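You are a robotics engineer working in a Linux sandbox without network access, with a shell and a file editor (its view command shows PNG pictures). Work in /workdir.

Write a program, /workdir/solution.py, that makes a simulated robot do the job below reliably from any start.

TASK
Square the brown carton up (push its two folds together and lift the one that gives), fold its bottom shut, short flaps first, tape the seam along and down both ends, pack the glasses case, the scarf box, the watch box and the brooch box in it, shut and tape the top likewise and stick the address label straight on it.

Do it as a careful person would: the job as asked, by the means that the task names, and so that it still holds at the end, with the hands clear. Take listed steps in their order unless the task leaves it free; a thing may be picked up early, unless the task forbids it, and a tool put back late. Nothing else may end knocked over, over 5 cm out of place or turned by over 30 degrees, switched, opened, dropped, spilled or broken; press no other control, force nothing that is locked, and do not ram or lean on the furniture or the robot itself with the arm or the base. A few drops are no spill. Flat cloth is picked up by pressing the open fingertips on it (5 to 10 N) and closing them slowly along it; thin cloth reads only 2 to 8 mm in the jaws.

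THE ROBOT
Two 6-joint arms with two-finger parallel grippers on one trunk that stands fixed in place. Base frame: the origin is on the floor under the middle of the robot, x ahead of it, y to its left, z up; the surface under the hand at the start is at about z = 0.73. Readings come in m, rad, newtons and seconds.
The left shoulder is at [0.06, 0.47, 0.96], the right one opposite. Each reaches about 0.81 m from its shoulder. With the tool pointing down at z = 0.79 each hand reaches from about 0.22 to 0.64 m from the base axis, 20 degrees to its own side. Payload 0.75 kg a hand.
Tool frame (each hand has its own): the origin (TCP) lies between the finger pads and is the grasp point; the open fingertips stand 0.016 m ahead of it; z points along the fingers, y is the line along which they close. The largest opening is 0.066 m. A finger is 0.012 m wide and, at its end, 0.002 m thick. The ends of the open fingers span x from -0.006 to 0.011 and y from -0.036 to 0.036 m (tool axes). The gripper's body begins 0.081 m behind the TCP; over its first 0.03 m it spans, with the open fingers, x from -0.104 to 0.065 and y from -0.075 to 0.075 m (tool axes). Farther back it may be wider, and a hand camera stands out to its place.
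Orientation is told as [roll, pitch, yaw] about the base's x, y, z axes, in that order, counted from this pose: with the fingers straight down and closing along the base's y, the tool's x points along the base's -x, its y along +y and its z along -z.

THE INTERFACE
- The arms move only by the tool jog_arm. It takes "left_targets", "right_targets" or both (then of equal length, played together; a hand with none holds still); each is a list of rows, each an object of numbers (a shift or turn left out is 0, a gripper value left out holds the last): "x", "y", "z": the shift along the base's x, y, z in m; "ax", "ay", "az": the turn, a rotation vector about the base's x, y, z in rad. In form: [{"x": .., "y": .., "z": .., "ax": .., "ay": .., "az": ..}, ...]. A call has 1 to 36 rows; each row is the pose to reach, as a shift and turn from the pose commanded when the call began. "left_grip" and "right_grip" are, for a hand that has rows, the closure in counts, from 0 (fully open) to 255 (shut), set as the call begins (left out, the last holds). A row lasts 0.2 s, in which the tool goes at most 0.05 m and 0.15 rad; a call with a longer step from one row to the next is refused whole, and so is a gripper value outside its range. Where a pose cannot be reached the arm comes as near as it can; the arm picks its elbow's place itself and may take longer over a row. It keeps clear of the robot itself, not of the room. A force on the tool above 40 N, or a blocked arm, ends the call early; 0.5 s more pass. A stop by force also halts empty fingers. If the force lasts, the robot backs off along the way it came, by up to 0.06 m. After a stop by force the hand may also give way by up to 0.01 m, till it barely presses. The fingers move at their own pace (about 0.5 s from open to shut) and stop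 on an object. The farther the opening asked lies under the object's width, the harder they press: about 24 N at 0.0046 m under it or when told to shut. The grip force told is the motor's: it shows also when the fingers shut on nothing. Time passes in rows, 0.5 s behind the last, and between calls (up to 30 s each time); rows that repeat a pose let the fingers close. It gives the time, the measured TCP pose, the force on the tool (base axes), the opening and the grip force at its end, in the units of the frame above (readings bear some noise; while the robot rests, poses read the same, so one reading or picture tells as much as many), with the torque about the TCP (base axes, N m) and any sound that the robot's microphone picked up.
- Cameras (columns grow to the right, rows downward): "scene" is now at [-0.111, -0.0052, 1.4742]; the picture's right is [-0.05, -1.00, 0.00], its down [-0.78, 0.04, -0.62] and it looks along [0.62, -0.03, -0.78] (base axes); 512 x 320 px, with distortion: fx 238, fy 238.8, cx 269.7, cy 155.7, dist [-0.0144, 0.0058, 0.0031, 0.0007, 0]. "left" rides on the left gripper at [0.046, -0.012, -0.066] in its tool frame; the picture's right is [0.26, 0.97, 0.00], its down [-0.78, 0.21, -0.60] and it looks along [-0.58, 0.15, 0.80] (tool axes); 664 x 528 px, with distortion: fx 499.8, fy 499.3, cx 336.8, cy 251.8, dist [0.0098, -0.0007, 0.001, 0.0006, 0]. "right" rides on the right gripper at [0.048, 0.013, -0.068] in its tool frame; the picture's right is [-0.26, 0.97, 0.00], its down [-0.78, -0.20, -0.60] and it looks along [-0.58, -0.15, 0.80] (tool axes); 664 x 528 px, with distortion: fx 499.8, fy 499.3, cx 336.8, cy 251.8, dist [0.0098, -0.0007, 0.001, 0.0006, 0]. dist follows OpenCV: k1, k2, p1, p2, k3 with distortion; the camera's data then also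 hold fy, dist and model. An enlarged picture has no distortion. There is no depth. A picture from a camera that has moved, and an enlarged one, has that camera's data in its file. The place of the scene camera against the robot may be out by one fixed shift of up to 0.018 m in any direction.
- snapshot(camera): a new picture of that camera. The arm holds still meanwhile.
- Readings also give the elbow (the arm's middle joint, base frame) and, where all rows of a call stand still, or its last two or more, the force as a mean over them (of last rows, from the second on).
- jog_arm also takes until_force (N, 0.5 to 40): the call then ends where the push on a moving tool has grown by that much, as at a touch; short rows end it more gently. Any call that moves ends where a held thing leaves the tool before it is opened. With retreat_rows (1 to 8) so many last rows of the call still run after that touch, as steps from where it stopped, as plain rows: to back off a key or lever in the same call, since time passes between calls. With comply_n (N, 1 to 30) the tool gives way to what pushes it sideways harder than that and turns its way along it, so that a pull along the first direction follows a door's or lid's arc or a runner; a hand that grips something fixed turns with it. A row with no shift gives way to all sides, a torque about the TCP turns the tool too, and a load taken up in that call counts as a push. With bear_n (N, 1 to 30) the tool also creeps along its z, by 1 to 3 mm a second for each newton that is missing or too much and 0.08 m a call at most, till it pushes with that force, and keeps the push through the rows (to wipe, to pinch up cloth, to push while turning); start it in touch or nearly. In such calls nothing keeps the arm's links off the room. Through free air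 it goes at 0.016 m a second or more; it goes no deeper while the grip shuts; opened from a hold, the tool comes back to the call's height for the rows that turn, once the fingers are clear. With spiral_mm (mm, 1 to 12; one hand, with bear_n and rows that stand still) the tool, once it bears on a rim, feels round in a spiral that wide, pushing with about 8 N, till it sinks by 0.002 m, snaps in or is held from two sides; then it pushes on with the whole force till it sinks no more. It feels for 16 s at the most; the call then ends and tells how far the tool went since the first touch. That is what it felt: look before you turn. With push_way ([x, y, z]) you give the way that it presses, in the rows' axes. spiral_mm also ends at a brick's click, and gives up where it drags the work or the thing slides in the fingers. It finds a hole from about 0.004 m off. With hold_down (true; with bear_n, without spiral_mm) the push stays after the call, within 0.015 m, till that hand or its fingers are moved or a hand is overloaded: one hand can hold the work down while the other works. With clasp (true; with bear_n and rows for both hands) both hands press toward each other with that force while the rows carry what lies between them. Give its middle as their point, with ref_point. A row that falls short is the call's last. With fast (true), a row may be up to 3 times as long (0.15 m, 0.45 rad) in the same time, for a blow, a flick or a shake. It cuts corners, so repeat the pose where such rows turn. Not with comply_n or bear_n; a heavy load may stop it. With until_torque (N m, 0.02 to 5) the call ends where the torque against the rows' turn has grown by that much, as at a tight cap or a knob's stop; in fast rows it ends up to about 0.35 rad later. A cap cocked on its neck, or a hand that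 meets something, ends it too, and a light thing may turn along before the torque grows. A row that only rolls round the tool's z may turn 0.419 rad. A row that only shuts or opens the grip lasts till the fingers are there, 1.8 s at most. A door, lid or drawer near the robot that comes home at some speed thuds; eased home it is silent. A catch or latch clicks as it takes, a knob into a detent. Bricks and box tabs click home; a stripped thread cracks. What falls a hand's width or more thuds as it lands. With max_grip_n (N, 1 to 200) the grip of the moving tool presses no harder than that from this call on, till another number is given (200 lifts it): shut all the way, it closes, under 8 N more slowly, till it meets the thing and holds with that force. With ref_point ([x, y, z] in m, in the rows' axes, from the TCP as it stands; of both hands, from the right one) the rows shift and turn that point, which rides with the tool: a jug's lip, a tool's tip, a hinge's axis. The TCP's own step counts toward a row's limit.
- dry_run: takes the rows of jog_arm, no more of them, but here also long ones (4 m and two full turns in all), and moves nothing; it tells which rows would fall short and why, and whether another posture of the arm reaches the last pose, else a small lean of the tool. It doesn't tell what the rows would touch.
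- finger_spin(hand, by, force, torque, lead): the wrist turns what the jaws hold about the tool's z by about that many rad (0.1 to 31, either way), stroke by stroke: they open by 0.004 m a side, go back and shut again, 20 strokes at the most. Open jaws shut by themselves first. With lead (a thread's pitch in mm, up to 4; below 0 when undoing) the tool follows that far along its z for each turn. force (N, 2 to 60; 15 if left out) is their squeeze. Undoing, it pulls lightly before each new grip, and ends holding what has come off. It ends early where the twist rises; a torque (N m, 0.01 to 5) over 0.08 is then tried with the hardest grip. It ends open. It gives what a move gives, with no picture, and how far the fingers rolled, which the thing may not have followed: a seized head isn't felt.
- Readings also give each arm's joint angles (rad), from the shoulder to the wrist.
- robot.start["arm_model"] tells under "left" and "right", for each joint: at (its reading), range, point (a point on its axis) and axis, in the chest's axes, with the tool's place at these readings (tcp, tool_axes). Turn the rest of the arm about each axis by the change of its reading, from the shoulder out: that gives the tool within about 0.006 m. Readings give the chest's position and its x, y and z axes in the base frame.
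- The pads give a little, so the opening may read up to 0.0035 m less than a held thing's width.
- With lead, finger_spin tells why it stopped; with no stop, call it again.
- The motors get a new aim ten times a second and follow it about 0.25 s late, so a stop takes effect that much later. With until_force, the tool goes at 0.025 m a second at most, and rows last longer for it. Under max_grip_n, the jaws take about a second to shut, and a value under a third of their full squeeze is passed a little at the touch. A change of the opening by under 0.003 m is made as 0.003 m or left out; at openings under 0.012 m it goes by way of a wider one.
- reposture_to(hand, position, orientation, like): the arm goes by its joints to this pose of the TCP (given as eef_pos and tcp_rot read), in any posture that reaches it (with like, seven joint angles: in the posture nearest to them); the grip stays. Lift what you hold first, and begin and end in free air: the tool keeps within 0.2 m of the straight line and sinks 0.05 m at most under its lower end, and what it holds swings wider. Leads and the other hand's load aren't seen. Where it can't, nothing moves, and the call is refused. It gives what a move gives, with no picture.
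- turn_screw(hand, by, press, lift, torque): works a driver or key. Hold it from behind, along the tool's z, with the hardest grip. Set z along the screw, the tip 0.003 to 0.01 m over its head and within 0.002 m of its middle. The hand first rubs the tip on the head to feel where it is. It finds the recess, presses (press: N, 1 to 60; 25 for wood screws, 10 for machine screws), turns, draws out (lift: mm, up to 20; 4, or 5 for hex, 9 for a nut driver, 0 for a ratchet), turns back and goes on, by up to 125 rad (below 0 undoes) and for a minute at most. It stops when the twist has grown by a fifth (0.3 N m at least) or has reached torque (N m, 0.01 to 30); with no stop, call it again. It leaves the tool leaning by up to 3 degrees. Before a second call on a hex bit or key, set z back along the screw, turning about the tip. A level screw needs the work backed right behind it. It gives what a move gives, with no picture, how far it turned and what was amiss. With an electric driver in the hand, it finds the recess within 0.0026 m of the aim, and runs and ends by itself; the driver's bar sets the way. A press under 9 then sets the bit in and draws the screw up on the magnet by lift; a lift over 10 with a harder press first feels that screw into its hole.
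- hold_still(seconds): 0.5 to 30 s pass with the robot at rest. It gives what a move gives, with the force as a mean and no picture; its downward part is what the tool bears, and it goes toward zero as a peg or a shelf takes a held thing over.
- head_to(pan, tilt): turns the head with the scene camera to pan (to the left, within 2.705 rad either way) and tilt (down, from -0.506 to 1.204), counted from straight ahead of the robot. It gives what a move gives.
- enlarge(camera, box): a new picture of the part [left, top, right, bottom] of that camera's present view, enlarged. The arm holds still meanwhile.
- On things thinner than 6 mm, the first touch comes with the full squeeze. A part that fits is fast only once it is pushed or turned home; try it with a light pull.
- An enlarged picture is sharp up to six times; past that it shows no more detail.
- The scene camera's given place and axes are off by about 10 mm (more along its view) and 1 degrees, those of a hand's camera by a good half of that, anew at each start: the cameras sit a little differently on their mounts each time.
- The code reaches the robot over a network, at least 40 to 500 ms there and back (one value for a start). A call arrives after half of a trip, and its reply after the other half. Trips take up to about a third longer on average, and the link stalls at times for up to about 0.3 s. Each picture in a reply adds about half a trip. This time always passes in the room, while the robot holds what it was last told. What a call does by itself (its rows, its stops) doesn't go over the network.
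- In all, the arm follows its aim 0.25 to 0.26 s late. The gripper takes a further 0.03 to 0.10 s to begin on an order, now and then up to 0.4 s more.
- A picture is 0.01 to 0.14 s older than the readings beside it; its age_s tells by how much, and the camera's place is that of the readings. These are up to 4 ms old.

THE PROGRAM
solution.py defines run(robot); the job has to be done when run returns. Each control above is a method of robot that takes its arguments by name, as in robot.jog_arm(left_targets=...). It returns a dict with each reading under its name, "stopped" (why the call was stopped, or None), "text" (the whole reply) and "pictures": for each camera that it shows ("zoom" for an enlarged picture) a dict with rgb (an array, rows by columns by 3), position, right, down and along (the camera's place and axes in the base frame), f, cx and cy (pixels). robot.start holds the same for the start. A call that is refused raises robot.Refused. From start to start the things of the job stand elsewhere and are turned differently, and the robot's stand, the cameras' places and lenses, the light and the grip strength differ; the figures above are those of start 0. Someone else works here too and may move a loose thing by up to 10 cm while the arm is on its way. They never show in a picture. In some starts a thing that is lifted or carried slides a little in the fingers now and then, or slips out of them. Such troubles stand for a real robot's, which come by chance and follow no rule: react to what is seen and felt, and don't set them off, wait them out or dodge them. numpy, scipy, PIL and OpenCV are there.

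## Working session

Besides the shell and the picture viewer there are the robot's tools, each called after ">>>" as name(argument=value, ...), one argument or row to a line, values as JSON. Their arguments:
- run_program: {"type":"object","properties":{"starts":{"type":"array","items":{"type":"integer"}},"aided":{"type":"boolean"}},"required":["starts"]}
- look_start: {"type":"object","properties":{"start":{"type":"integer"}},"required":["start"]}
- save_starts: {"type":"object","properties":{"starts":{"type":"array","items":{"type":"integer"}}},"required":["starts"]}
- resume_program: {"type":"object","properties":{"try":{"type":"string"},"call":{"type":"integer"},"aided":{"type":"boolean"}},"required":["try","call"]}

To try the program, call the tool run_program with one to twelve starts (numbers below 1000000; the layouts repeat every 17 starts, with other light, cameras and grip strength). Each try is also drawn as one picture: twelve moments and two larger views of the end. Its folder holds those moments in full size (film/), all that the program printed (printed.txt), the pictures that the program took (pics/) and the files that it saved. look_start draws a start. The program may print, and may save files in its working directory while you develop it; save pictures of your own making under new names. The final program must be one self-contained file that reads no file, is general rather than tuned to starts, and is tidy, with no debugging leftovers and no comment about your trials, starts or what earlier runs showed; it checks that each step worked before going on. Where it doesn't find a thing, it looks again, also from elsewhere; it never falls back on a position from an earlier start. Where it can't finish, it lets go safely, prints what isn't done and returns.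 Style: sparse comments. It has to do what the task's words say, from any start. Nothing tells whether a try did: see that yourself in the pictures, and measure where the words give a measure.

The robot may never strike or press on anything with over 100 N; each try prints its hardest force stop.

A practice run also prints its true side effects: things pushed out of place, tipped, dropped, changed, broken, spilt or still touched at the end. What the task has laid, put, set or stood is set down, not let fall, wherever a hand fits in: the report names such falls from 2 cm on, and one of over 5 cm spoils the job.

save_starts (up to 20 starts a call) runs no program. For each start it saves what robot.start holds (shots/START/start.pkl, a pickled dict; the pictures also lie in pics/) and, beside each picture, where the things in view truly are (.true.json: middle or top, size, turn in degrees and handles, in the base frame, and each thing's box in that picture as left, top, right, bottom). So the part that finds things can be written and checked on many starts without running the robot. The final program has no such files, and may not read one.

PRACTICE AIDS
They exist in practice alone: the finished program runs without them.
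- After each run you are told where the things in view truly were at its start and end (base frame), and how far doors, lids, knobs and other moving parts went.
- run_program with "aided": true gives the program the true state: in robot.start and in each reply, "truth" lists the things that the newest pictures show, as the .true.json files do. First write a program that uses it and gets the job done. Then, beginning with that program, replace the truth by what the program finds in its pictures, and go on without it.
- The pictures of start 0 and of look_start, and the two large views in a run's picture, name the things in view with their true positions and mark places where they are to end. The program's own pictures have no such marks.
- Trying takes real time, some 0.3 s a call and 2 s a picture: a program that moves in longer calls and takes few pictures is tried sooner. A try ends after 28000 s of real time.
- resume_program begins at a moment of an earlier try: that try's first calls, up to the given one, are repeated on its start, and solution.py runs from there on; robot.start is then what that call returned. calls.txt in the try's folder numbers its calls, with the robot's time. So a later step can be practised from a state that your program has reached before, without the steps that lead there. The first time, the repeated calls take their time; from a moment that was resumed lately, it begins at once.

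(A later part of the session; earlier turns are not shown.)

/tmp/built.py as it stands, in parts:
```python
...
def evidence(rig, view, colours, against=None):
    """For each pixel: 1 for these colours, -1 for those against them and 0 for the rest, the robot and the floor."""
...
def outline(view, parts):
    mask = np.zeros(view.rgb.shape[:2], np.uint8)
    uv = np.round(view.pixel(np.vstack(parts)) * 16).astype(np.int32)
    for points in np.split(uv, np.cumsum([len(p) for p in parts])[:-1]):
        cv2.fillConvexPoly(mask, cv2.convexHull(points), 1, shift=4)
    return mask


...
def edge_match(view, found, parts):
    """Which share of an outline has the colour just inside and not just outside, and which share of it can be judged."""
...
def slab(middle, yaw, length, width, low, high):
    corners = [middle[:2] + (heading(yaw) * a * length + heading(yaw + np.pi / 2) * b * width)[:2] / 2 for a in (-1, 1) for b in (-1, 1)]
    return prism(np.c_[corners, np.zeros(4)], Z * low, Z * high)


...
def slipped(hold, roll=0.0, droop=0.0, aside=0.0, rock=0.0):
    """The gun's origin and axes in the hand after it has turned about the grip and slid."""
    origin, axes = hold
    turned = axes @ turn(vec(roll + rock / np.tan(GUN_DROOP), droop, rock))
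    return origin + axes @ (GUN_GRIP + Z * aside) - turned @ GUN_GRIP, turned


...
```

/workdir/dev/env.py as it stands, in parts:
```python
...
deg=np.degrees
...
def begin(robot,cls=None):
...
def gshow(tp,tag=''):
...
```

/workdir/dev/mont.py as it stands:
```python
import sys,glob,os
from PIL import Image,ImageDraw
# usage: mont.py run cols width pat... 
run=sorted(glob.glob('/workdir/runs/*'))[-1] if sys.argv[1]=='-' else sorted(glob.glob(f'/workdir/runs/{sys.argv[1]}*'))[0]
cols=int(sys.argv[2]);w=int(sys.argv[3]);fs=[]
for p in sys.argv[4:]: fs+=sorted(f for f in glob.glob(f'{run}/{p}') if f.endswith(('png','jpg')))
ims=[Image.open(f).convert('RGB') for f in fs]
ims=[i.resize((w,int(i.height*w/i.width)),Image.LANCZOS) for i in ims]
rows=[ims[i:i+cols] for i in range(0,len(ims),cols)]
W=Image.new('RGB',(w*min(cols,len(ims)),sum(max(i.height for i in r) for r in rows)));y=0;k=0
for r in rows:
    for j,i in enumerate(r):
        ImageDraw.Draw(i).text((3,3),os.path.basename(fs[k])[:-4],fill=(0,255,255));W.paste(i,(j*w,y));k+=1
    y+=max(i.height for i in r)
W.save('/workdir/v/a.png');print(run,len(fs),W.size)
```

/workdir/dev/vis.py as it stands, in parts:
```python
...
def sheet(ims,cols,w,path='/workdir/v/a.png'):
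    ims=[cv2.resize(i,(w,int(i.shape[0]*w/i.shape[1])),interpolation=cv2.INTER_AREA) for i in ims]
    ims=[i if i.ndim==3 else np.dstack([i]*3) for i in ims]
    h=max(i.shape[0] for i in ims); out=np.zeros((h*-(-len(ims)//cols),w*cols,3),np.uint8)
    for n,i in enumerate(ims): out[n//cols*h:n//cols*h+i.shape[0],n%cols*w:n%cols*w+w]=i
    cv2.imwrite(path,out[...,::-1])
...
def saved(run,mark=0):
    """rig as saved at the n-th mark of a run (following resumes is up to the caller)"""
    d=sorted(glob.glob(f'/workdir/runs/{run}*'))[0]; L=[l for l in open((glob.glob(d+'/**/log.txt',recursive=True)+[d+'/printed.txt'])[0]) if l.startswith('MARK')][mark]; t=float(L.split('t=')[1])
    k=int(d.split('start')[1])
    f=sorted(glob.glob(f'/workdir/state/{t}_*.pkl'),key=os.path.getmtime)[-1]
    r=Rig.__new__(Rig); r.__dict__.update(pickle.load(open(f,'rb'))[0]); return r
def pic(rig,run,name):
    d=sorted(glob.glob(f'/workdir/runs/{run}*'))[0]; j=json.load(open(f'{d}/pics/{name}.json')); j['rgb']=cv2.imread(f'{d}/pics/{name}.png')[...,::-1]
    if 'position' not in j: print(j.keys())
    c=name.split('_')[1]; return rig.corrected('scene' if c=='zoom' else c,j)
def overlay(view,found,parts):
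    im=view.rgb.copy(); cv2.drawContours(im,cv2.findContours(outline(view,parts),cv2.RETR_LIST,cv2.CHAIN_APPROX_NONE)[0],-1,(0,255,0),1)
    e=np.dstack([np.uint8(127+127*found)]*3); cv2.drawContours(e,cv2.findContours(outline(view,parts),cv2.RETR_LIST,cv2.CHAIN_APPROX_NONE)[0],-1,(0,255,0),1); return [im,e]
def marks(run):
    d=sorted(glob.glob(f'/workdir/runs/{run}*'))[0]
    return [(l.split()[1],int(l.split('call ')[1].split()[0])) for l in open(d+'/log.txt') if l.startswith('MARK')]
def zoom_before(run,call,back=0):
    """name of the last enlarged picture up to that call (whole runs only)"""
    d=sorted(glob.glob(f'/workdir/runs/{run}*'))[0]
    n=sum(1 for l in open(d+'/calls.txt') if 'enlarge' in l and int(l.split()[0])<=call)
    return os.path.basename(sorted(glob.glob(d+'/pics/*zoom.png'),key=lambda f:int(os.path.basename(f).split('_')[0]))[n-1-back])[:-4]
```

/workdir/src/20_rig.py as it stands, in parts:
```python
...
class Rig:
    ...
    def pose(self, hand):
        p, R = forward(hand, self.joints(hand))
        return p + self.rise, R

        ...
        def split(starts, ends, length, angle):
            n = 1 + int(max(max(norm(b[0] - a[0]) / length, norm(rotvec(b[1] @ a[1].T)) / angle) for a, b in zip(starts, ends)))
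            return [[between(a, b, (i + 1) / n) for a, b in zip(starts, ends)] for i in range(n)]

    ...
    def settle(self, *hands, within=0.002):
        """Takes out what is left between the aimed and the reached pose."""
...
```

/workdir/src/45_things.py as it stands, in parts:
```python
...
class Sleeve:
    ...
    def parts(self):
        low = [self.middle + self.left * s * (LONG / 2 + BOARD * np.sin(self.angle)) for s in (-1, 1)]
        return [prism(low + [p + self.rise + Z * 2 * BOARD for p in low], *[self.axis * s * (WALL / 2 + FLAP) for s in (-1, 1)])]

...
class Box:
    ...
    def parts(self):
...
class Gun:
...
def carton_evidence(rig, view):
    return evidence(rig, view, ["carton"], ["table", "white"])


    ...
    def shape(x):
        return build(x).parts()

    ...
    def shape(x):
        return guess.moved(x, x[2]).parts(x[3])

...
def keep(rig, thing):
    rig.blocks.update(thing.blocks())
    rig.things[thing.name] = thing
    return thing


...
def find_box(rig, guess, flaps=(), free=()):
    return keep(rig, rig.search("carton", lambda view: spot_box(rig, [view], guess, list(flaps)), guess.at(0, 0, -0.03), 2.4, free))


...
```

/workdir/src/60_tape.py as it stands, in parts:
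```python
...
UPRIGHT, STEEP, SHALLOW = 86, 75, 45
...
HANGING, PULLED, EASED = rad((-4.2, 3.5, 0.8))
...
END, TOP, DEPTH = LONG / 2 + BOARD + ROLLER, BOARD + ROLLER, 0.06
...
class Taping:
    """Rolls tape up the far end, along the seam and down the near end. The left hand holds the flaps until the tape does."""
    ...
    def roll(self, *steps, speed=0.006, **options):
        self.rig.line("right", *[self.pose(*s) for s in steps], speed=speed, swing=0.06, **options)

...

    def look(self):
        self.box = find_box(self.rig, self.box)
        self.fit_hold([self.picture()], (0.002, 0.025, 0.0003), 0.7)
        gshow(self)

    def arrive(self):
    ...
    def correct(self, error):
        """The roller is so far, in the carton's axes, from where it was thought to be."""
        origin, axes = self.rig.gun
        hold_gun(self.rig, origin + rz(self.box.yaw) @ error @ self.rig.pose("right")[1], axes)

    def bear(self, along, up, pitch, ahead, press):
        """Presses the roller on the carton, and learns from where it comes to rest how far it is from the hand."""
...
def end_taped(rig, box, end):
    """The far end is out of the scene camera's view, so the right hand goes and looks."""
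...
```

View /workdir/v/a.png

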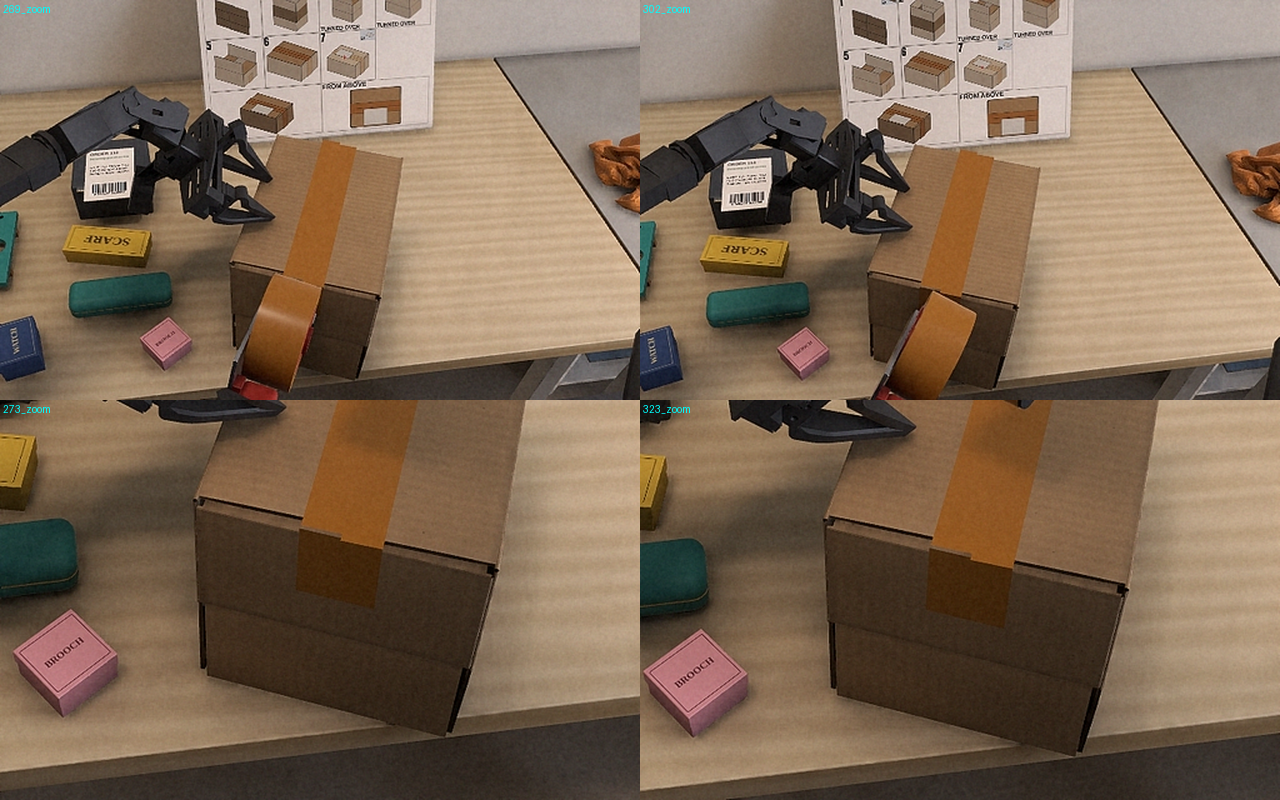

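```bash
cd /workdir && python - <<'E'
import cv2,numpy as np,glob
ims=[cv2.imread(f'runs/{r}/walls.png') for r in ('106_start15','105_start12','105_start21','105_start22','105_start23','105_start16')]
W=280*6
out=[]
for i in ims:
    i=i[:,:W]; i=np.pad(i,((0,4),(0,W-i.shape[1]),(0,0))); i=np.clip(i*1.6,0,255).astype(np.uint8)
    for d in (0,.01,.03,.049): i[int((d+.015)/.0005),::6]=(0,255,0) if d else (255,255,255)
    out.append(i)
cv2.imwrite('v/a.png',cv2.resize(np.vstack(out),None,fx=.75,fy=.75,interpolation=cv2.INTER_AREA))
E
```

```text
(no output)
```

View /workdir/v/a.png

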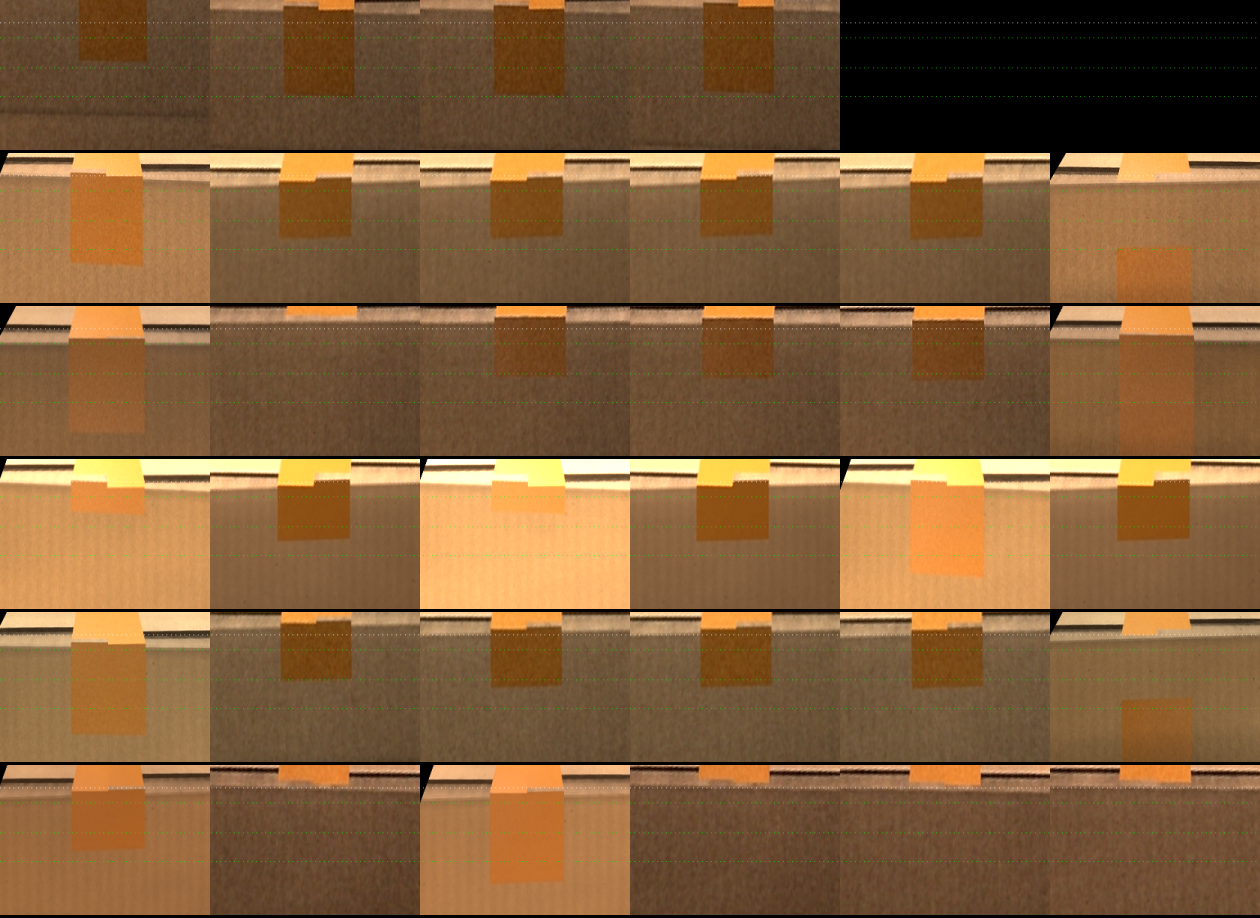

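```bash
cd /workdir/dev && cat > t43.py <<'E'
from vis import *
import re
for k in (12,13,15,16,18,20,21,22,23):
    run=f'105_start{k}'; M=marks(run); T=open(f'/workdir/runs/{run}/log.txt').read().split('MARK ')[1:]
    o=[]
    for i,(m,c) in enumerate(M):
        if m=='gun' and i+1<len(M) and M[i+1][0]=='off':
            a,b=saved(run,i).things['carton'],saved(run,i+1).things['carton']
            tb=re.findall(r'box \[([^\]]*)\]',T[i]); tb=[vec([float(x) for x in t.split()]) for t in tb]
            d=(b.middle-a.middle)@rz(a.yaw)*1000; t=np.r_[tb[-1]-tb[0],0]@rz(a.yaw)
            o.append(f"{'T' if a.rim<.85 else 'B'}{d[0]:.0f},{d[1]:.0f},{deg(b.yaw-a.yaw):.0f}/{t[0]:.0f},{t[1]:.0f}")
    print(k,*o)
E
python t43.py
```

```text
12 B-1,3,-1/0,0 B-0,-0,-0/0,0 B-1,0,-0/0,0 B0,0,0/0,0 T2,-0,-1/-0,-1 T3,-0,0/0,0 T1,-0,-0/0,0
13 B-9,8,2/-8,4 T5,0,-0/-3,-0
15 B-18,1,-0/-1,-0 B-19,1,-0/1,1 B-17,0,-1/0,0 B-18,-0,-0/-1,-1 B-17,0,-1/0,0 B-4,0,-0/0,0 B-4,-0,-0/0,0 B-1,-1,-0/0,0
16 B3,1,-0/0,-1 B-1,1,0/-1,-0 B-1,1,1/-1,-0 B-0,0,-0/0,0 B1,2,0/-0,1 B-1,-0,-0/0,0 B-3,1,-1/0,0 B-1,-1,-0/0,0
18 B1,-0,-0/-1,1 B0,-1,-0/0,0 B1,-1,-1/0,0 B-0,-1,-0/0,-1 B0,1,-0/-0,1 B-0,1,0/0,0
20 B4,4,-1/1,1 B0,2,-0/0,0 T6,0,-1/0,0
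21 B-5,4,-0/-1,2 B-2,1,0/1,0 B-3,1,-0/0,0 B-0,1,0/0,0 T-5,2,4/-3,-3 T-1,2,1/0,0
22 B3,2,-1/-1,2 B-6,-6,1/0,0 B1,0,-0/0,0 B1,-1,-0/-1,-1 B62,-36,6/-2,-4 B-0,-1,-1/0,0 B-4,0,-3/0,0
23 B-0,-0,-0/-6,-0 B7,-1,-1/0,0 B4,-0,-1/0,0 B3,-1,-1/0,0 T7,-3,1/-3,-3
```

```bash
cd /workdir/dev && cat > t44.py <<'E'
from vis import *
ims=[]
for k in (15,23):
    run=f'105_start{k}'; M=marks(run); i=[m[0] for m in M].index('off')+(2 if k==23 else 0); rig=saved(run,i); a=saved(run,i-1).things['carton']
    v=pic(rig,run,zoom_before(run,M[i][1],2)); f=carton_evidence(rig,v); b=rig.things['carton']
    im=overlay(v,f,b.parts())
    for x in im: cv2.drawContours(x,cv2.findContours(outline(v,a.parts()),cv2.RETR_LIST,cv2.CHAIN_APPROX_NONE)[0],-1,(255,0,0),1)
    ims+=im; print(rig.edge)
sheet(ims,2,640)
E
python t44.py
```

```text
0.29200000000000004
0.302
```

View /workdir/v/a.png

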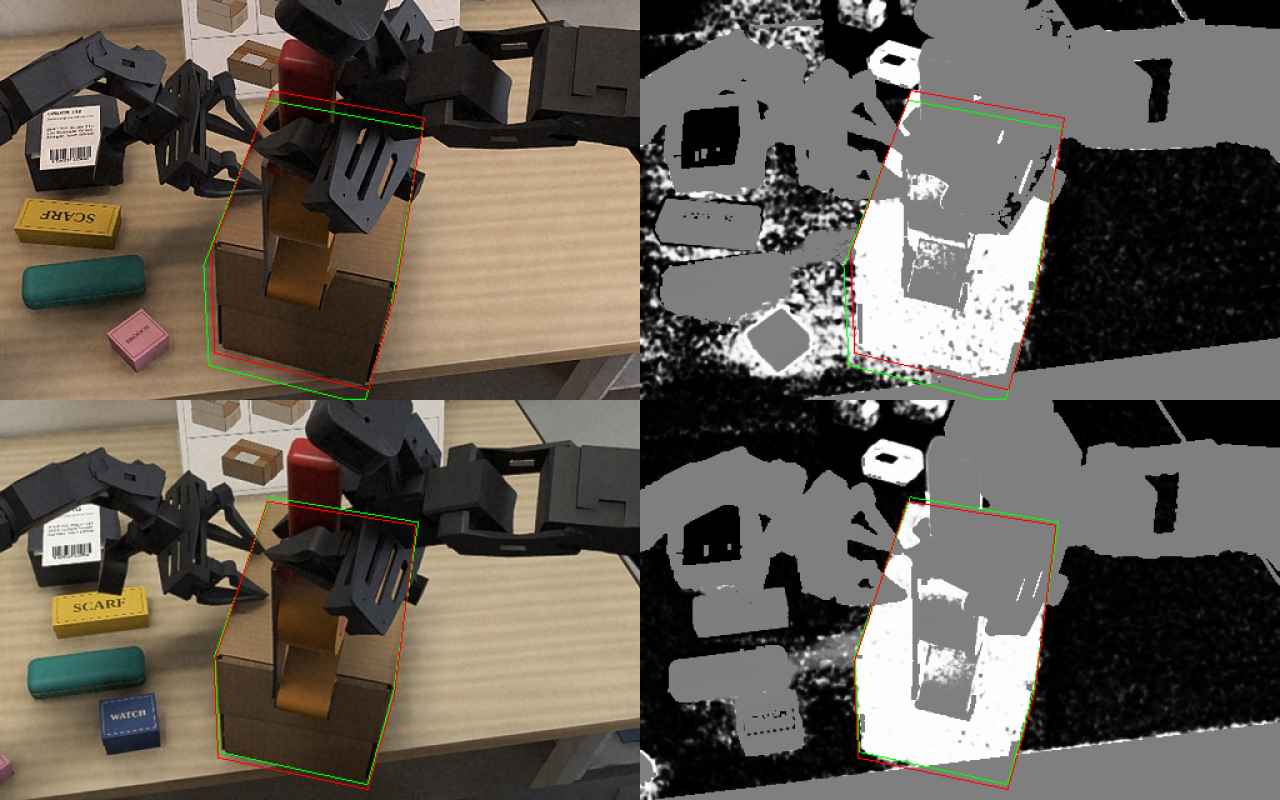

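```bash
cd /workdir && python - <<'E'
import re
s=open('src/60_tape.py').read()
s=s.replace('''    def look(self):
        self.box = find_box(self.rig, self.box)
''','''    def look(self):
        """The gun hides the carton's far end, so only a shift across the seam is believed."""
        box = find_box(self.rig, self.box)
        self.box = keep(self.rig, Box(box.at((self.box.middle - box.middle) @ box.along, 0), box.yaw, box.rim, box.flaps))
''')
open('src/60_tape.py','w').write(s)
E
cat > dev/step.py <<'E'
from env import *
import env
def near(tp,force,pitch,lean,depths=(0.011,0.033,0.056),first=0):
    rig=tp.rig; tp.rock,tp.lean=HANGING,lean
    tp.roll((-END-0.022,0.012,pitch),(-END-0.022,-depths[0],pitch),speed=0.012)
    rig.settle('right')
    gshow(tp,'free')
    if first: tp.correct(X*0.008)
    for d in depths:
        tp.bear(-END,-d,pitch,force,0); gshow(tp,'wall')
    tp.roll((-END-0.025,-depths[-1],pitch),(-END-0.035,0.02,pitch),(-END-0.035,0.06,45),(-0.05,0.09,STEEP),speed=0.012)
    tp.lean=0
    print('F',force,pitch,lean,end=' '); end_taped(rig,tp.box,-1)
    tp.roll((-END-0.022,0.04,STEEP),speed=0.02)
def run(robot):
    rig=begin(robot); rig.verbose=0; rig.showfit=0
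    tp=Taping(rig,False)
    for f in (1.8,2.2,2.6,3.0,3.4,3.8): near(tp,f,14,0.1,first=f==1.8)
E
```

```text
(no output)
```

>>> resume_program(
  try="105_start16",
  call=271,
  aided=true,
)

```text
start 16: the program ran to its end; ended at 686 s after 81 calls; force stops 0; side effects: carton back bottom is still touched; tape gun is still touched; picture: runs/107_start16/film.png
truly, at the start (base frame, m): brown carton middle [0.487, -0.145, 0.732], turned -90.0 degrees; glasses case middle [0.426, 0.251, 0.748], turned -81.0 degrees; brown carton inside top [0.442, -0.145, 0.818], turned -90.0 degrees; scarf box middle [0.557, 0.106, 0.745], turned 91.0 degrees; watch box middle [0.367, 0.055, 0.75], turned -88.0 degrees; brooch box middle [0.339, 0.245, 0.744], turned 41.0 degrees; address label middle [0.65, 0.115, 0.805], turned -90.0 degrees; brown carton left bottom flap middle [0.397, -0.11, 0.739], turned to 0.0 degrees (shut 90.0, open 0.0); brown carton front bottom flap middle [0.393, -0.145, 0.732], turned to 0.0 degrees (shut 90.0, open 0.0); brown carton left wall middle [0.487, -0.11, 0.739], turned to 2.0 degrees (shut 90.0, open 0.0); brown carton back bottom flap middle [0.393, -0.315, 0.742], turned to 0.0 degrees (shut 90.0, open 0.0); brown carton left top flap middle [0.577, -0.11, 0.739], turned to 0.0 degrees (shut 90.0, open 0.0); brown carton back wall middle [0.487, -0.315, 0.742], turned to 178.0 degrees (shut 90.0, open 0.0); brown carton front top flap middle [0.581, -0.145, 0.732], turned to 0.0 degrees (shut 90.0, open 0.0); phone bridge middle [0.567, 0.295, 0.747], turned -90.0 degrees; label feeder middle [0.676, 0.115, 0.767], turned -90.0 degrees
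truly, at the end (base frame, m): brown carton middle [0.396, -0.248, 0.866], turned -22.0 degrees; glasses case middle [0.426, 0.251, 0.748], turned -81.0 degrees; brown carton inside top [0.428, -0.168, 0.911], turned -22.0 degrees; scarf box middle [0.557, 0.106, 0.745], turned 91.0 degrees; watch box middle [0.367, 0.055, 0.75], turned -88.0 degrees; brooch box middle [0.339, 0.245, 0.744], turned 41.0 degrees; address label middle [0.65, 0.115, 0.805], turned -90.0 degrees; brown carton back bottom flap middle [0.446, -0.128, 0.917], turned to 90.3 degrees (shut 90.0, open 0.0); brown carton back wall middle [0.462, -0.088, 0.866], turned to 90.7 degrees (shut 90.0, open 0.0); red tape gun middle [0.277, -0.113, 1.103], turned -22.0 degrees; brown carton left bottom flap middle [0.356, -0.139, 0.913], turned to 90.9 degrees (shut 90.0, open 0.0); brown carton front bottom flap middle [0.412, -0.208, 0.917], turned to 90.0 degrees (shut 90.0, open 0.0); brown carton left wall middle [0.316, -0.122, 0.866], turned to 89.3 degrees (shut 90.0, open 0.0); brown carton back top flap middle [0.462, -0.088, 0.773], turned to 0.2 degrees (shut 90.0, open 0.0); brown carton left top flap middle [0.316, -0.122, 0.777], turned to 0.0 degrees (shut 90.0, open 0.0); brown carton front top flap middle [0.396, -0.247, 0.773], turned to 1.3 degrees (shut 90.0, open 0.0)
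truly, parts that move: brown carton left bottom flap turns from 90 (shut) to 0 (open) degrees: 0 at the start, 0 to 148 on the way, 90.9 at the end; brown carton front bottom flap turns from 90 (shut) to 0 (open) degrees: 0 at the start, -0.9 to 90.4 on the way, 90 at the end; brown carton left wall turns from 90 (shut) to 0 (open) degrees: 2 at the start, 2 to 135 on the way, 89.3 at the end; brown carton back bottom flap turns from 90 (shut) to 0 (open) degrees: 0 at the start, -0.7 to 90.4 on the way, 90.3 at the end; brown carton left top flap turns from 90 (shut) to 0 (open) degrees: 0 at the start, 0 to 0 on the way, 0 at the end; brown carton back wall turns from 90 (shut) to 0 (open) degrees: 178 at the start, 45 to 178 on the way, 90.7 at the end; brown carton front top flap turns from 90 (shut) to 0 (open) degrees: 0 at the start, 0 to 3.8 on the way, 1.3 at the end; brown carton back top flap turns from 90 (shut) to 0 (open) degrees: 0 at the start, -2 to 0.8 on the way, 0.2 at the end
```

```bash
cd /workdir && cat > dev/w.sh <<'E'
#!/bin/bash
sed -E 's/ +/ /g; s/rock \S+ //; s/box \[[^]]*\]//; s/\[[0-9]+\]>> heard: (.*)/\1/' $(ls -d /workdir/runs/$1* | head -1)/log.txt | tr '\n' '|' | sed -E 's/(rip|snap)\|/\1 /g' | tr '|' '\n' | cut -c1-170
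E
chmod +x dev/w.sh; dev/w.sh 107
```

```text
resumed, mismatch 0.3
 free n [-158 0 -13] TRUE [-157 -4 -12] tw -1.9 droop 0.4 roll 4 tilt 93 
 give -5.0 give -3.0 give -1.3 wall n [-136 -3 -14] TRUE [-137 -8 -20] tw -4.5 droop -0.4 roll 5 tilt 93 
 give -0.2 wall n [-136 0 -34] TRUE [-137 -7 -42] tw -4.8 droop -0.7 roll 5 tilt 94 
 give 0.8 wall n [-136 -2 -57] TRUE [-137 -9 -65] tw -4.9 droop -0.6 roll 5 tilt 94 
 snap F 1.8 14 0.1 cells [ 0.01 -0.01 -0.01]
 free n [-158 0 -13] TRUE [-159 -7 -20] tw -4.2 droop -0.7 roll 5 tilt 94 
 rip  give -1.2 wall n [-136 -0 -14] TRUE [-137 -8 -23] tw -4.9 droop -0.7 roll 5 tilt 94 
 give 0.3 wall n [-136 1 -36] TRUE [-136 -7 -41] tw -4.1 droop -0.9 roll 5 tilt 94 
 rip  give -0.2 wall n [-136 -2 -58] TRUE [-137 -8 -65] tw -4.8 droop -0.5 roll 5 tilt 94 
 snap F 2.2 14 0.1 cells [-0. 1.01 0.96]
 free n [-157 0 -11] TRUE [-158 -7 -19] tw -4.9 droop -0.5 roll 5 tilt 94 
 rip  give -0.4 wall n [-136 0 -13] TRUE [-137 -9 -23] tw -4.9 droop -1.2 roll 6 tilt 95 
 rip  give 0.1 wall n [-136 1 -34] TRUE [-137 -9 -43] tw -4.8 droop -1.3 roll 6 tilt 95 
 give 0.3 wall n [-136 0 -59] TRUE [-136 -10 -67] tw -4.7 droop -1.3 roll 6 tilt 95 
 snap F 2.6 14 0.1 cells [0.01 0.97 0.92]
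 free n [-158 2 -11] TRUE [-160 -9 -21] tw -5.0 droop -1.4 roll 6 tilt 95 
 give -0.9 wall n [-136 -0 -13] TRUE [-137 -11 -23] tw -5.0 droop -1.6 roll 6 tilt 95 
 rip  give -0.2 wall n [-136 0 -36] TRUE [-137 -12 -46] tw -5.2 droop -2.0 roll 6 tilt 95 
 give -4.3 give 0.3 wall n [-136 -4 -59] TRUE [-144 -55 -73] tw -6.4 droop -11.9 roll 15 tilt 102 
 snap F 3.0 14 0.1 cells [0.02 0.98 0.92]
 free n [-157 -2 -11] TRUE [-152 -17 -17] tw -3.3 droop -0.2 roll 16 tilt 104 
 rip  give 6.7 rip  give 0.1 wall n [-136 -3 -11] TRUE [-139 -18 -21] tw -4.5 droop -0.2 roll 15 tilt 105 
 give 0.5 wall n [-136 -4 -30] TRUE [-139 -20 -39] tw -4.1 droop -0.7 roll 16 tilt 104 
 give -0.2 wall n [-136 -4 -54] TRUE [-138 -21 -62] tw -4.0 droop -0.7 roll 15 tilt 104 
 snap F 3.4 14 0.1 cells [0.94 1.01 0.99]
 free n [-158 -0 -10] TRUE [-160 -15 -18] tw -3.3 droop -0.1 roll 15 tilt 104 
 rip  give 0.2 wall n [-136 -1 -14] TRUE [-138 -18 -20] tw -3.3 droop -0.5 roll 16 tilt 104 
 rip  give 0.2 wall n [-136 -0 -34] TRUE [-139 -17 -41] tw -3.7 droop -0.7 roll 16 tilt 104 
 give -0.1 wall n [-136 -1 -55] TRUE [-139 -18 -63] tw -3.6 droop -0.8 roll 15 tilt 104 
 snap F 3.8 14 0.1 cells [0.94 1.01 0.88]
```

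```bash
cd /workdir && for k in 12 13 15 16 20 21 22 23; do echo -n "$k: "; grep -A3 "MARK gun" runs/105_start$k/log.txt | grep -o "^ *hold \[[^]]*\] [-0-9.]* match [0-9.]*" | sed -E 's/ +/ /g; s/hold //; s/match //' | tr '\n' ';' | cut -c1-220; echo; done; for k in 12 13 20 21; do grep -h "wall n" runs/105_start$k/log.txt | grep -o "roll [-0-9]* tilt [0-9]*" | awk '{printf "%s/%s ",$2,$4}'; echo; done; sed -n 270,276p runs/107_start16/calls.txt | cut -c1-200
```

```text
12:  [-10.4 -4.5] 1.6 0.91; [-12.5 -5.1] -6.2 0.89; [-0. 0.4] 0.1 0.79; [-12. -5.6] -0.2 0.89; [0. 0.1] -0.0 0.76; [-11.3 -5.2] -1.5 0.90; [0. 0.9] 0.1 0.80; [-6.7 -6.5] 0.6 0.81; [-5.8 -6.1] 3.8 0.81; [-3.4 -3.9] 5.9 0.80; 

13:  [-5.7 0.8] -3.3 0.90; [-5. -0.6] 0.2 0.87; [-6.4 -1. ] -0.1 0.87; [-7.2 -1.1] -0.1 0.87;

15:  [-9. -6.5] -1.5 0.83; [-10.3 -6.1] -1.5 0.83; [-11.8 -6.2] -2.1 0.82; [-0. 0.2] 0.0 0.70; [-8.8 -6.2] -1.4 0.82; [-2.5 1.8] -3.4 0.84; [-10.4 -5.7] -9.2 0.84; [-0. 0.1] -0.0 0.79; [-8.4 -2.9] 1.0 0.85; [-0. 0.6] 0.1 0.8

16:  [-6.2 -5. ] -7.0 0.85; [-7.8 -4.9] -8.2 0.85; [-8. -6.5] -1.5 0.82; [-0. -0.1] 0.1 0.69; [-8.2 -7.8] -1.7 0.85; [-0. -0.2] 0.2 0.74; [4.4 4.5] -9.0 0.90; [-5.6 -4.8] -9.2 0.85; [-3.7 -5. ] 0.5 0.89; [ 0. -0.4] 0.1 0.82;

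20:  [-1.3 -1.3] 3.1 0.90; [-4.5 -0.7] 2.4 0.90; [-6.2 -0.8] 2.1 0.87; [-7.1 -1. ] 1.6 0.86;

21:  [-9.3 -2.5] -1.9 0.84; [-6.7 1.7] -5.8 0.87; [-0. 0.6] 0.2 0.94; [-6.8 2.6] -9.0 0.84; [-0. 0.9] 0.1 0.88; [-5.5 1.3] -3.8 0.87; [-8.2 -0.7] -0.7 0.84; [-7.1 -1.4] 0.9 0.85; [0. 0.1] 0.0 0.86;

22:  [-7.7 -5.8] -0.4 0.94; [-9.5 -6.5] -5.6 0.90; [-8.4 -5.5] 0.3 0.94; [-8.8 -6.6] 2.1 0.96; [-3.5 -5.7] -0.0 0.96; [-3.6 -6.3] 0.1 0.96; [-1.7 -6.6] -0.1 0.96; [ 0. -0.4] 0.1 0.92; [ 4.5 -7.1] -0.3 0.95;

23:  [-5.3 -2.7] 0.4 0.85; [-7.9 -5.5] 2.1 0.83; [-0. -0.1] 0.2 0.79; [-5.8 -4.2] 4.9 0.84; [-0. -0.7] 0.1 0.80; [-6.6 -4.7] -5.0 0.85; [-0. -0.2] 0.2 0.77; [-12.5 -12.3] -4.9 0.72; [-7.3 -6.6] 1.7 0.72; [-7.5 -9.2] 1.3 0.73

6/93 7/94 8/94 14/92 17/92 15/84 14/93 16/93 16/91 15/93 16/93 15/89 4/92 3/92 3/92 3/92 3/93 3/93 1/88 2/89 1/89 
2/89 2/89 2/89 3/90 3/90 3/90 
-4/85 -3/86 -3/85 0/88 1/89 -0/88 2/89 2/90 3/90 
6/92 5/92 6/93 4/89 5/90 7/89 6/91 7/91 2/73 6/92 13/92 11/87 3/91 4/92 5/92 4/90 3/90 3/90 
270 513.6 s enlarge
271 515.2 s hold_still
272 520.7 s jog_arm
273 522.0 s jog_arm
274 522.4 s enlarge
275 524.5 s jog_arm
276 525.8 s jog_arm
```

```bash
cd /workdir && sed -i "s/    print(f\"   {tag} n {(tp.where()\*1000).round()} rock/    print(f\"   {tag} w{rig.width('right')*1000:.1f} n {(tp.where()*1000).round()} rock/" dev/env.py && grep -c "w{rig.width" dev/env.py && python - <<'E'
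s=open('/workdir/dev/step.py').read()
s=s.replace("    gshow(tp,'free')","    gshow(tp,'free'); rig.look('right')").replace("(1.8,2.2,2.6,3.0,3.4,3.8): near(tp,f,14,0.1,first=f==1.8)","(2.6,3.0,3.4,3.8,4.2): near(tp,f,20,0.28,(0.007,0.03,0.052),first=f==2.6)")
open('/workdir/dev/step.py','w').write(s)
E
```

```text
1
```

>>> resume_program(
  try="105_start16",
  call=271,
  aided=true,
)

```text
start 16: the program ran to its end; ended at 660 s after 74 calls; force stops 0; side effects: carton back bottom is still touched; tape gun is still touched; picture: runs/108_start16/film.png
truly, at the start (base frame, m): brown carton middle [0.487, -0.145, 0.732], turned -90.0 degrees; glasses case middle [0.426, 0.251, 0.748], turned -81.0 degrees; brown carton inside top [0.442, -0.145, 0.818], turned -90.0 degrees; scarf box middle [0.557, 0.106, 0.745], turned 91.0 degrees; watch box middle [0.367, 0.055, 0.75], turned -88.0 degrees; brooch box middle [0.339, 0.245, 0.744], turned 41.0 degrees; address label middle [0.65, 0.115, 0.805], turned -90.0 degrees; brown carton left bottom flap middle [0.397, -0.11, 0.739], turned to 0.0 degrees (shut 90.0, open 0.0); brown carton front bottom flap middle [0.393, -0.145, 0.732], turned to 0.0 degrees (shut 90.0, open 0.0); brown carton left wall middle [0.487, -0.11, 0.739], turned to 2.0 degrees (shut 90.0, open 0.0); brown carton back bottom flap middle [0.393, -0.315, 0.742], turned to 0.0 degrees (shut 90.0, open 0.0); brown carton left top flap middle [0.577, -0.11, 0.739], turned to 0.0 degrees (shut 90.0, open 0.0); brown carton back wall middle [0.487, -0.315, 0.742], turned to 178.0 degrees (shut 90.0, open 0.0); brown carton front top flap middle [0.581, -0.145, 0.732], turned to 0.0 degrees (shut 90.0, open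 0.0); phone bridge middle [0.567, 0.295, 0.747], turned -90.0 degrees; label feeder middle [0.676, 0.115, 0.767], turned -90.0 degrees
truly, at the end (base frame, m): brown carton middle [0.396, -0.248, 0.866], turned -22.0 degrees; glasses case middle [0.426, 0.251, 0.748], turned -81.0 degrees; brown carton inside top [0.428, -0.168, 0.911], turned -22.0 degrees; scarf box middle [0.557, 0.106, 0.745], turned 91.0 degrees; watch box middle [0.367, 0.055, 0.75], turned -88.0 degrees; brooch box middle [0.339, 0.245, 0.744], turned 41.0 degrees; address label middle [0.65, 0.115, 0.805], turned -90.0 degrees; brown carton back bottom flap middle [0.446, -0.128, 0.917], turned to 90.3 degrees (shut 90.0, open 0.0); brown carton back wall middle [0.462, -0.088, 0.866], turned to 90.7 degrees (shut 90.0, open 0.0); red tape gun middle [0.284, -0.112, 1.101], turned -10.0 degrees; brown carton left bottom flap middle [0.356, -0.139, 0.913], turned to 90.9 degrees (shut 90.0, open 0.0); brown carton front bottom flap middle [0.412, -0.208, 0.917], turned to 90.0 degrees (shut 90.0, open 0.0); brown carton left wall middle [0.316, -0.122, 0.866], turned to 89.3 degrees (shut 90.0, open 0.0); brown carton back top flap middle [0.462, -0.088, 0.773], turned to 0.1 degrees (shut 90.0, open 0.0); brown carton left top flap middle [0.316, -0.122, 0.777], turned to 0.0 degrees (shut 90.0, open 0.0); brown carton front top flap middle [0.396, -0.247, 0.773], turned to 1.4 degrees (shut 90.0, open 0.0)
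truly, parts that move: brown carton left bottom flap turns from 90 (shut) to 0 (open) degrees: 0 at the start, 0 to 91 on the way, 90.9 at the end; brown carton front bottom flap turns from 90 (shut) to 0 (open) degrees: 0 at the start, 0 to 90.3 on the way, 90 at the end; brown carton left wall turns from 90 (shut) to 0 (open) degrees: 2 at the start, 2 to 89.3 on the way, 89.3 at the end; brown carton back bottom flap turns from 90 (shut) to 0 (open) degrees: 0 at the start, 0 to 90.3 on the way, 90.3 at the end; brown carton left top flap turns from 90 (shut) to 0 (open) degrees: 0 at the start, 0 to 0 on the way, 0 at the end; brown carton back wall turns from 90 (shut) to 0 (open) degrees: 178 at the start, 90.7 to 178 on the way, 90.7 at the end; brown carton front top flap turns from 90 (shut) to 0 (open) degrees: 0 at the start, 0 to 1.6 on the way, 1.4 at the end; brown carton back top flap turns from 90 (shut) to 0 (open) degrees: -0 at the start, -0 to 0.1 on the way, 0.1 at the end
```

```bash
cd /workdir && dev/w.sh 108; python dev/mont.py 108 3 420 'pics/*right.png'
```

```text
resumed, mismatch 0.3
 free w21.6 n [-158 1 -8] TRUE [-155 7 -4] tw -0.7 droop 2.8 roll 4 tilt 83 
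 give -5.0 give -3.8 give -0.7 wall w21.9 n [-136 -3 -5] TRUE [-136 1 -13] tw -3.9 droop 2.9 roll 5 tilt 84 
 rip  give -0.1 wall w22.1 n [-136 -2 -28] TRUE [-136 -0 -36] tw -4.2 droop 2.5 roll 5 tilt 85 
 give -0.3 wall w22.1 n [-136 -2 -50] TRUE [-136 -0 -58] tw -4.4 droop 2.5 roll 5 tilt 85 
 snap F 2.6 20 0.28 cells [0.91 0.91 0.86]
 free w22.1 n [-157 -0 -8] TRUE [-158 -1 -16] tw -4.6 droop 2.0 roll 5 tilt 84 
 rip  give -0.7 wall w22.1 n [-136 -1 -4] TRUE [-136 -0 -12] tw -4.5 droop 2.2 roll 6 tilt 85 
 rip  give 1.1 wall w22.1 n [-136 1 -26] TRUE [-136 1 -33] tw -4.1 droop 2.0 roll 6 tilt 85 
 rip  give -0.3 wall w22.1 n [-136 1 -47] TRUE [-136 3 -57] tw -4.7 droop 2.6 roll 5 tilt 85 
 snap F 3.0 20 0.28 cells [0.95 0.98 0.9 ]
 free w22.1 n [-158 1 -7] TRUE [-159 1 -15] tw -4.4 droop 2.4 roll 6 tilt 85 
 give -0.3 wall w22.1 n [-136 -1 -6] TRUE [-136 -0 -14] tw -4.2 droop 2.3 roll 6 tilt 85 
 rip  give -0.4 wall w22.1 n [-136 -0 -28] TRUE [-136 -0 -36] tw -4.6 droop 2.1 roll 6 tilt 86 
 give 0.1 wall w22.1 n [-136 0 -49] TRUE [-136 -0 -57] tw -4.7 droop 2.0 roll 6 tilt 86 
 snap F 3.4 20 0.28 cells [1.04 0.87 0.87]
 free w22.1 n [-157 -1 -5] TRUE [-156 -1 -13] tw -4.0 droop 2.0 roll 6 tilt 85 
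 rip  give -0.2 wall w22.1 n [-136 -2 -6] TRUE [-136 -3 -13] tw -4.3 droop 1.8 roll 6 tilt 86 
 rip  give 0.3 wall w22.1 n [-136 -0 -25] TRUE [-135 -1 -34] tw -4.5 droop 1.9 roll 6 tilt 86 
 rip  give -0.1 wall w22.1 n [-136 -0 -47] TRUE [-136 -2 -57] tw -5.0 droop 1.9 roll 6 tilt 86 
 snap F 3.8 20 0.28 cells [0.93 0.92 0.88]
 free w22.1 n [-158 2 -5] TRUE [-159 -0 -14] tw -4.9 droop 1.9 roll 7 tilt 86 
 rip  give -0.7 wall w22.1 n [-136 1 -2] TRUE [-135 1 -11] tw -4.7 droop 2.1 roll 7 tilt 86 
 rip  give 0.1 wall w22.1 n [-136 1 -26] TRUE [-137 -1 -35] tw -5.0 droop 1.6 roll 7 tilt 86 
 rip  give 0.4 wall w22.1 n [-136 1 -46] TRUE [-137 -1 -55] tw -4.9 droop 1.5 roll 7 tilt 86 
 snap F 4.2 20 0.28 cells [0.96 0.91 0.91]
/workdir/runs/108_start16 5 (1260, 666)
```

View /workdir/v/a.png

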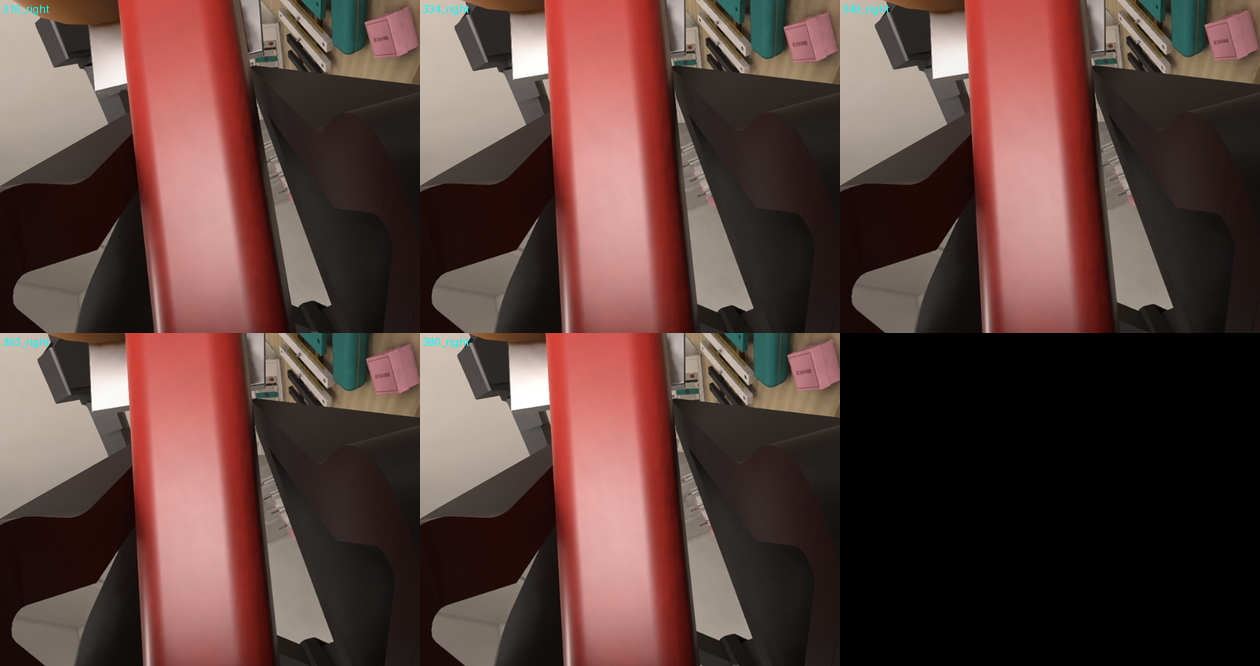

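```bash
cd /workdir && ls runs/105_start12/pics | sed -n 1,8p | tr '\n' ' '; ls runs/105_start12/pics | grep -c true; python - <<'E'
import json,glob
f=sorted(glob.glob('/workdir/runs/108_start16/pics/*zoom*json'))[:3]
for x in f: print(x,open(x).read()[:300])
E
```

```text
000_left.json 000_left.png 000_right.json 000_right.png 000_scene.json 000_scene.png 006_scene.json 006_scene.png 0
/workdir/runs/108_start16/pics/315_zoom.json {"position": [-0.1097, -0.0145, 1.4773], "right": [-0.1477, -0.989, 0.0], "down": [-0.7543, 0.1126, -0.6468], "along": [0.6397, -0.0956, -0.7626], "f": 415.8, "cx": 209.4, "cy": 202.2, "age_s": 0.031}
/workdir/runs/108_start16/pics/320_zoom.json {"position": [-0.1098, -0.0145, 1.4773], "right": [-0.1477, -0.989, 0.0], "down": [-0.7542, 0.1126, -0.6469], "along": [0.6398, -0.0956, -0.7626], "f": 415.8, "cx": 209.4, "cy": 202.2, "age_s": 0.038}
/workdir/runs/108_start16/pics/322_zoom.json {"position": [-0.1098, -0.0145, 1.4773], "right": [-0.1477, -0.989, 0.0], "down": [-0.7542, 0.1126, -0.6469], "along": [0.6398, -0.0956, -0.7626], "f": 415.8, "cx": 209.4, "cy": 202.2, "age_s": 0.043}
```

```bash
cd /workdir/dev && cat > t45.py <<'E'
from vis import *
ims=[]
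for k in (12,13,15,16,20,21,22):
    run=f'105_start{k}'; M=marks(run); i=[m[0] for m in M].index('gun'); rig=saved(run,i); tp=Taping(rig,True); tp.rock=HANGING; box=tp.box
    L=[l.split() for l in open(f'/workdir/runs/{run}/calls.txt')]; en=[int(l[0]) for l in L if 'enlarge' in l and int(l[0])>M[i][1]][:2]
    layers=[]
    for c,pitch in zip(en,(45,75)):
        view=pic(rig,run,zoom_before(run,c)); p,R=tp.pose(.12,.09,pitch); hold=rig.gun
        def shape(x,p=p,R=R):
            o,a=slipped(hold,*x,HANGING); return [p+(o+part@a.T)@R.T for part in (GUN_ROLL,GUN_HANDLE,GUN_STRIP)]
        strip = outline(view, [slab(box.middle, box.yaw, LONG + 0.012, 0.052, box.rim - 0.05, box.rim + BOARD)])
        layers.append((view,evidence(rig, view, ["red", "tape"]) - strip * evidence(rig, view, ["tape"], []),shape))
    o=[]
    for sp in (.07,.002):
        x=fit(layers,np.zeros(3),vec(sp,.06,.007),22,stay=60); m=edge_match(*layers[-1][:2],layers[-1][2](x)[:1])
        y=(p+R@slipped(hold,*x,HANGING)[0]-box.at(0,0))@box.across
        o.append(f'{deg(x[:2]).round(1)} {x[2]*1000:.1f} m {m[0]:.2f} y {y*1000:.1f}')
        if k in(12,22) and sp<.01:
            for l in layers: ims+=[cv2.resize(j[:, 100:420],None,fx=1,fy=1) for j in overlay(l[0],l[1],l[2](x))]
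    print(k,*o,sep=' | ')
sheet(ims,4,320)
E
python t45.py
```

```text
12 | [-9.9 -4. ] 0.7 m 0.89 y -22.1 | [-0.  -4.3] 1.7 m 0.75 y -16.7
13 | [-4.5  0.9] -3.0 m 0.89 y 2.7 | [-0.   0.7] -2.1 m 0.85 y 4.4
15 | [-7.6 -5.5] -0.9 m 0.83 y -23.7 | [-0.  -6.3] -0.5 m 0.73 y -21.0
16 | [-6.1 -4.6] -6.9 m 0.85 y -13.6 | [-0.  -5.1] -5.8 m 0.77 y -11.7
20 | [-1.4 -0.8] 2.0 m 0.89 y -5.9 | [-0.  -0.7] 2.2 m 0.90 y -4.6
21 | [-8.8 -1.9] -2.2 m 0.84 y -10.9 | [-0.  -3.3] -0.3 m 0.73 y -11.0
22 | [-7.4 -5.7] -0.0 m 0.92 y -25.1 | [-0.  -6.3] 1.1 m 0.77 y -22.7
```

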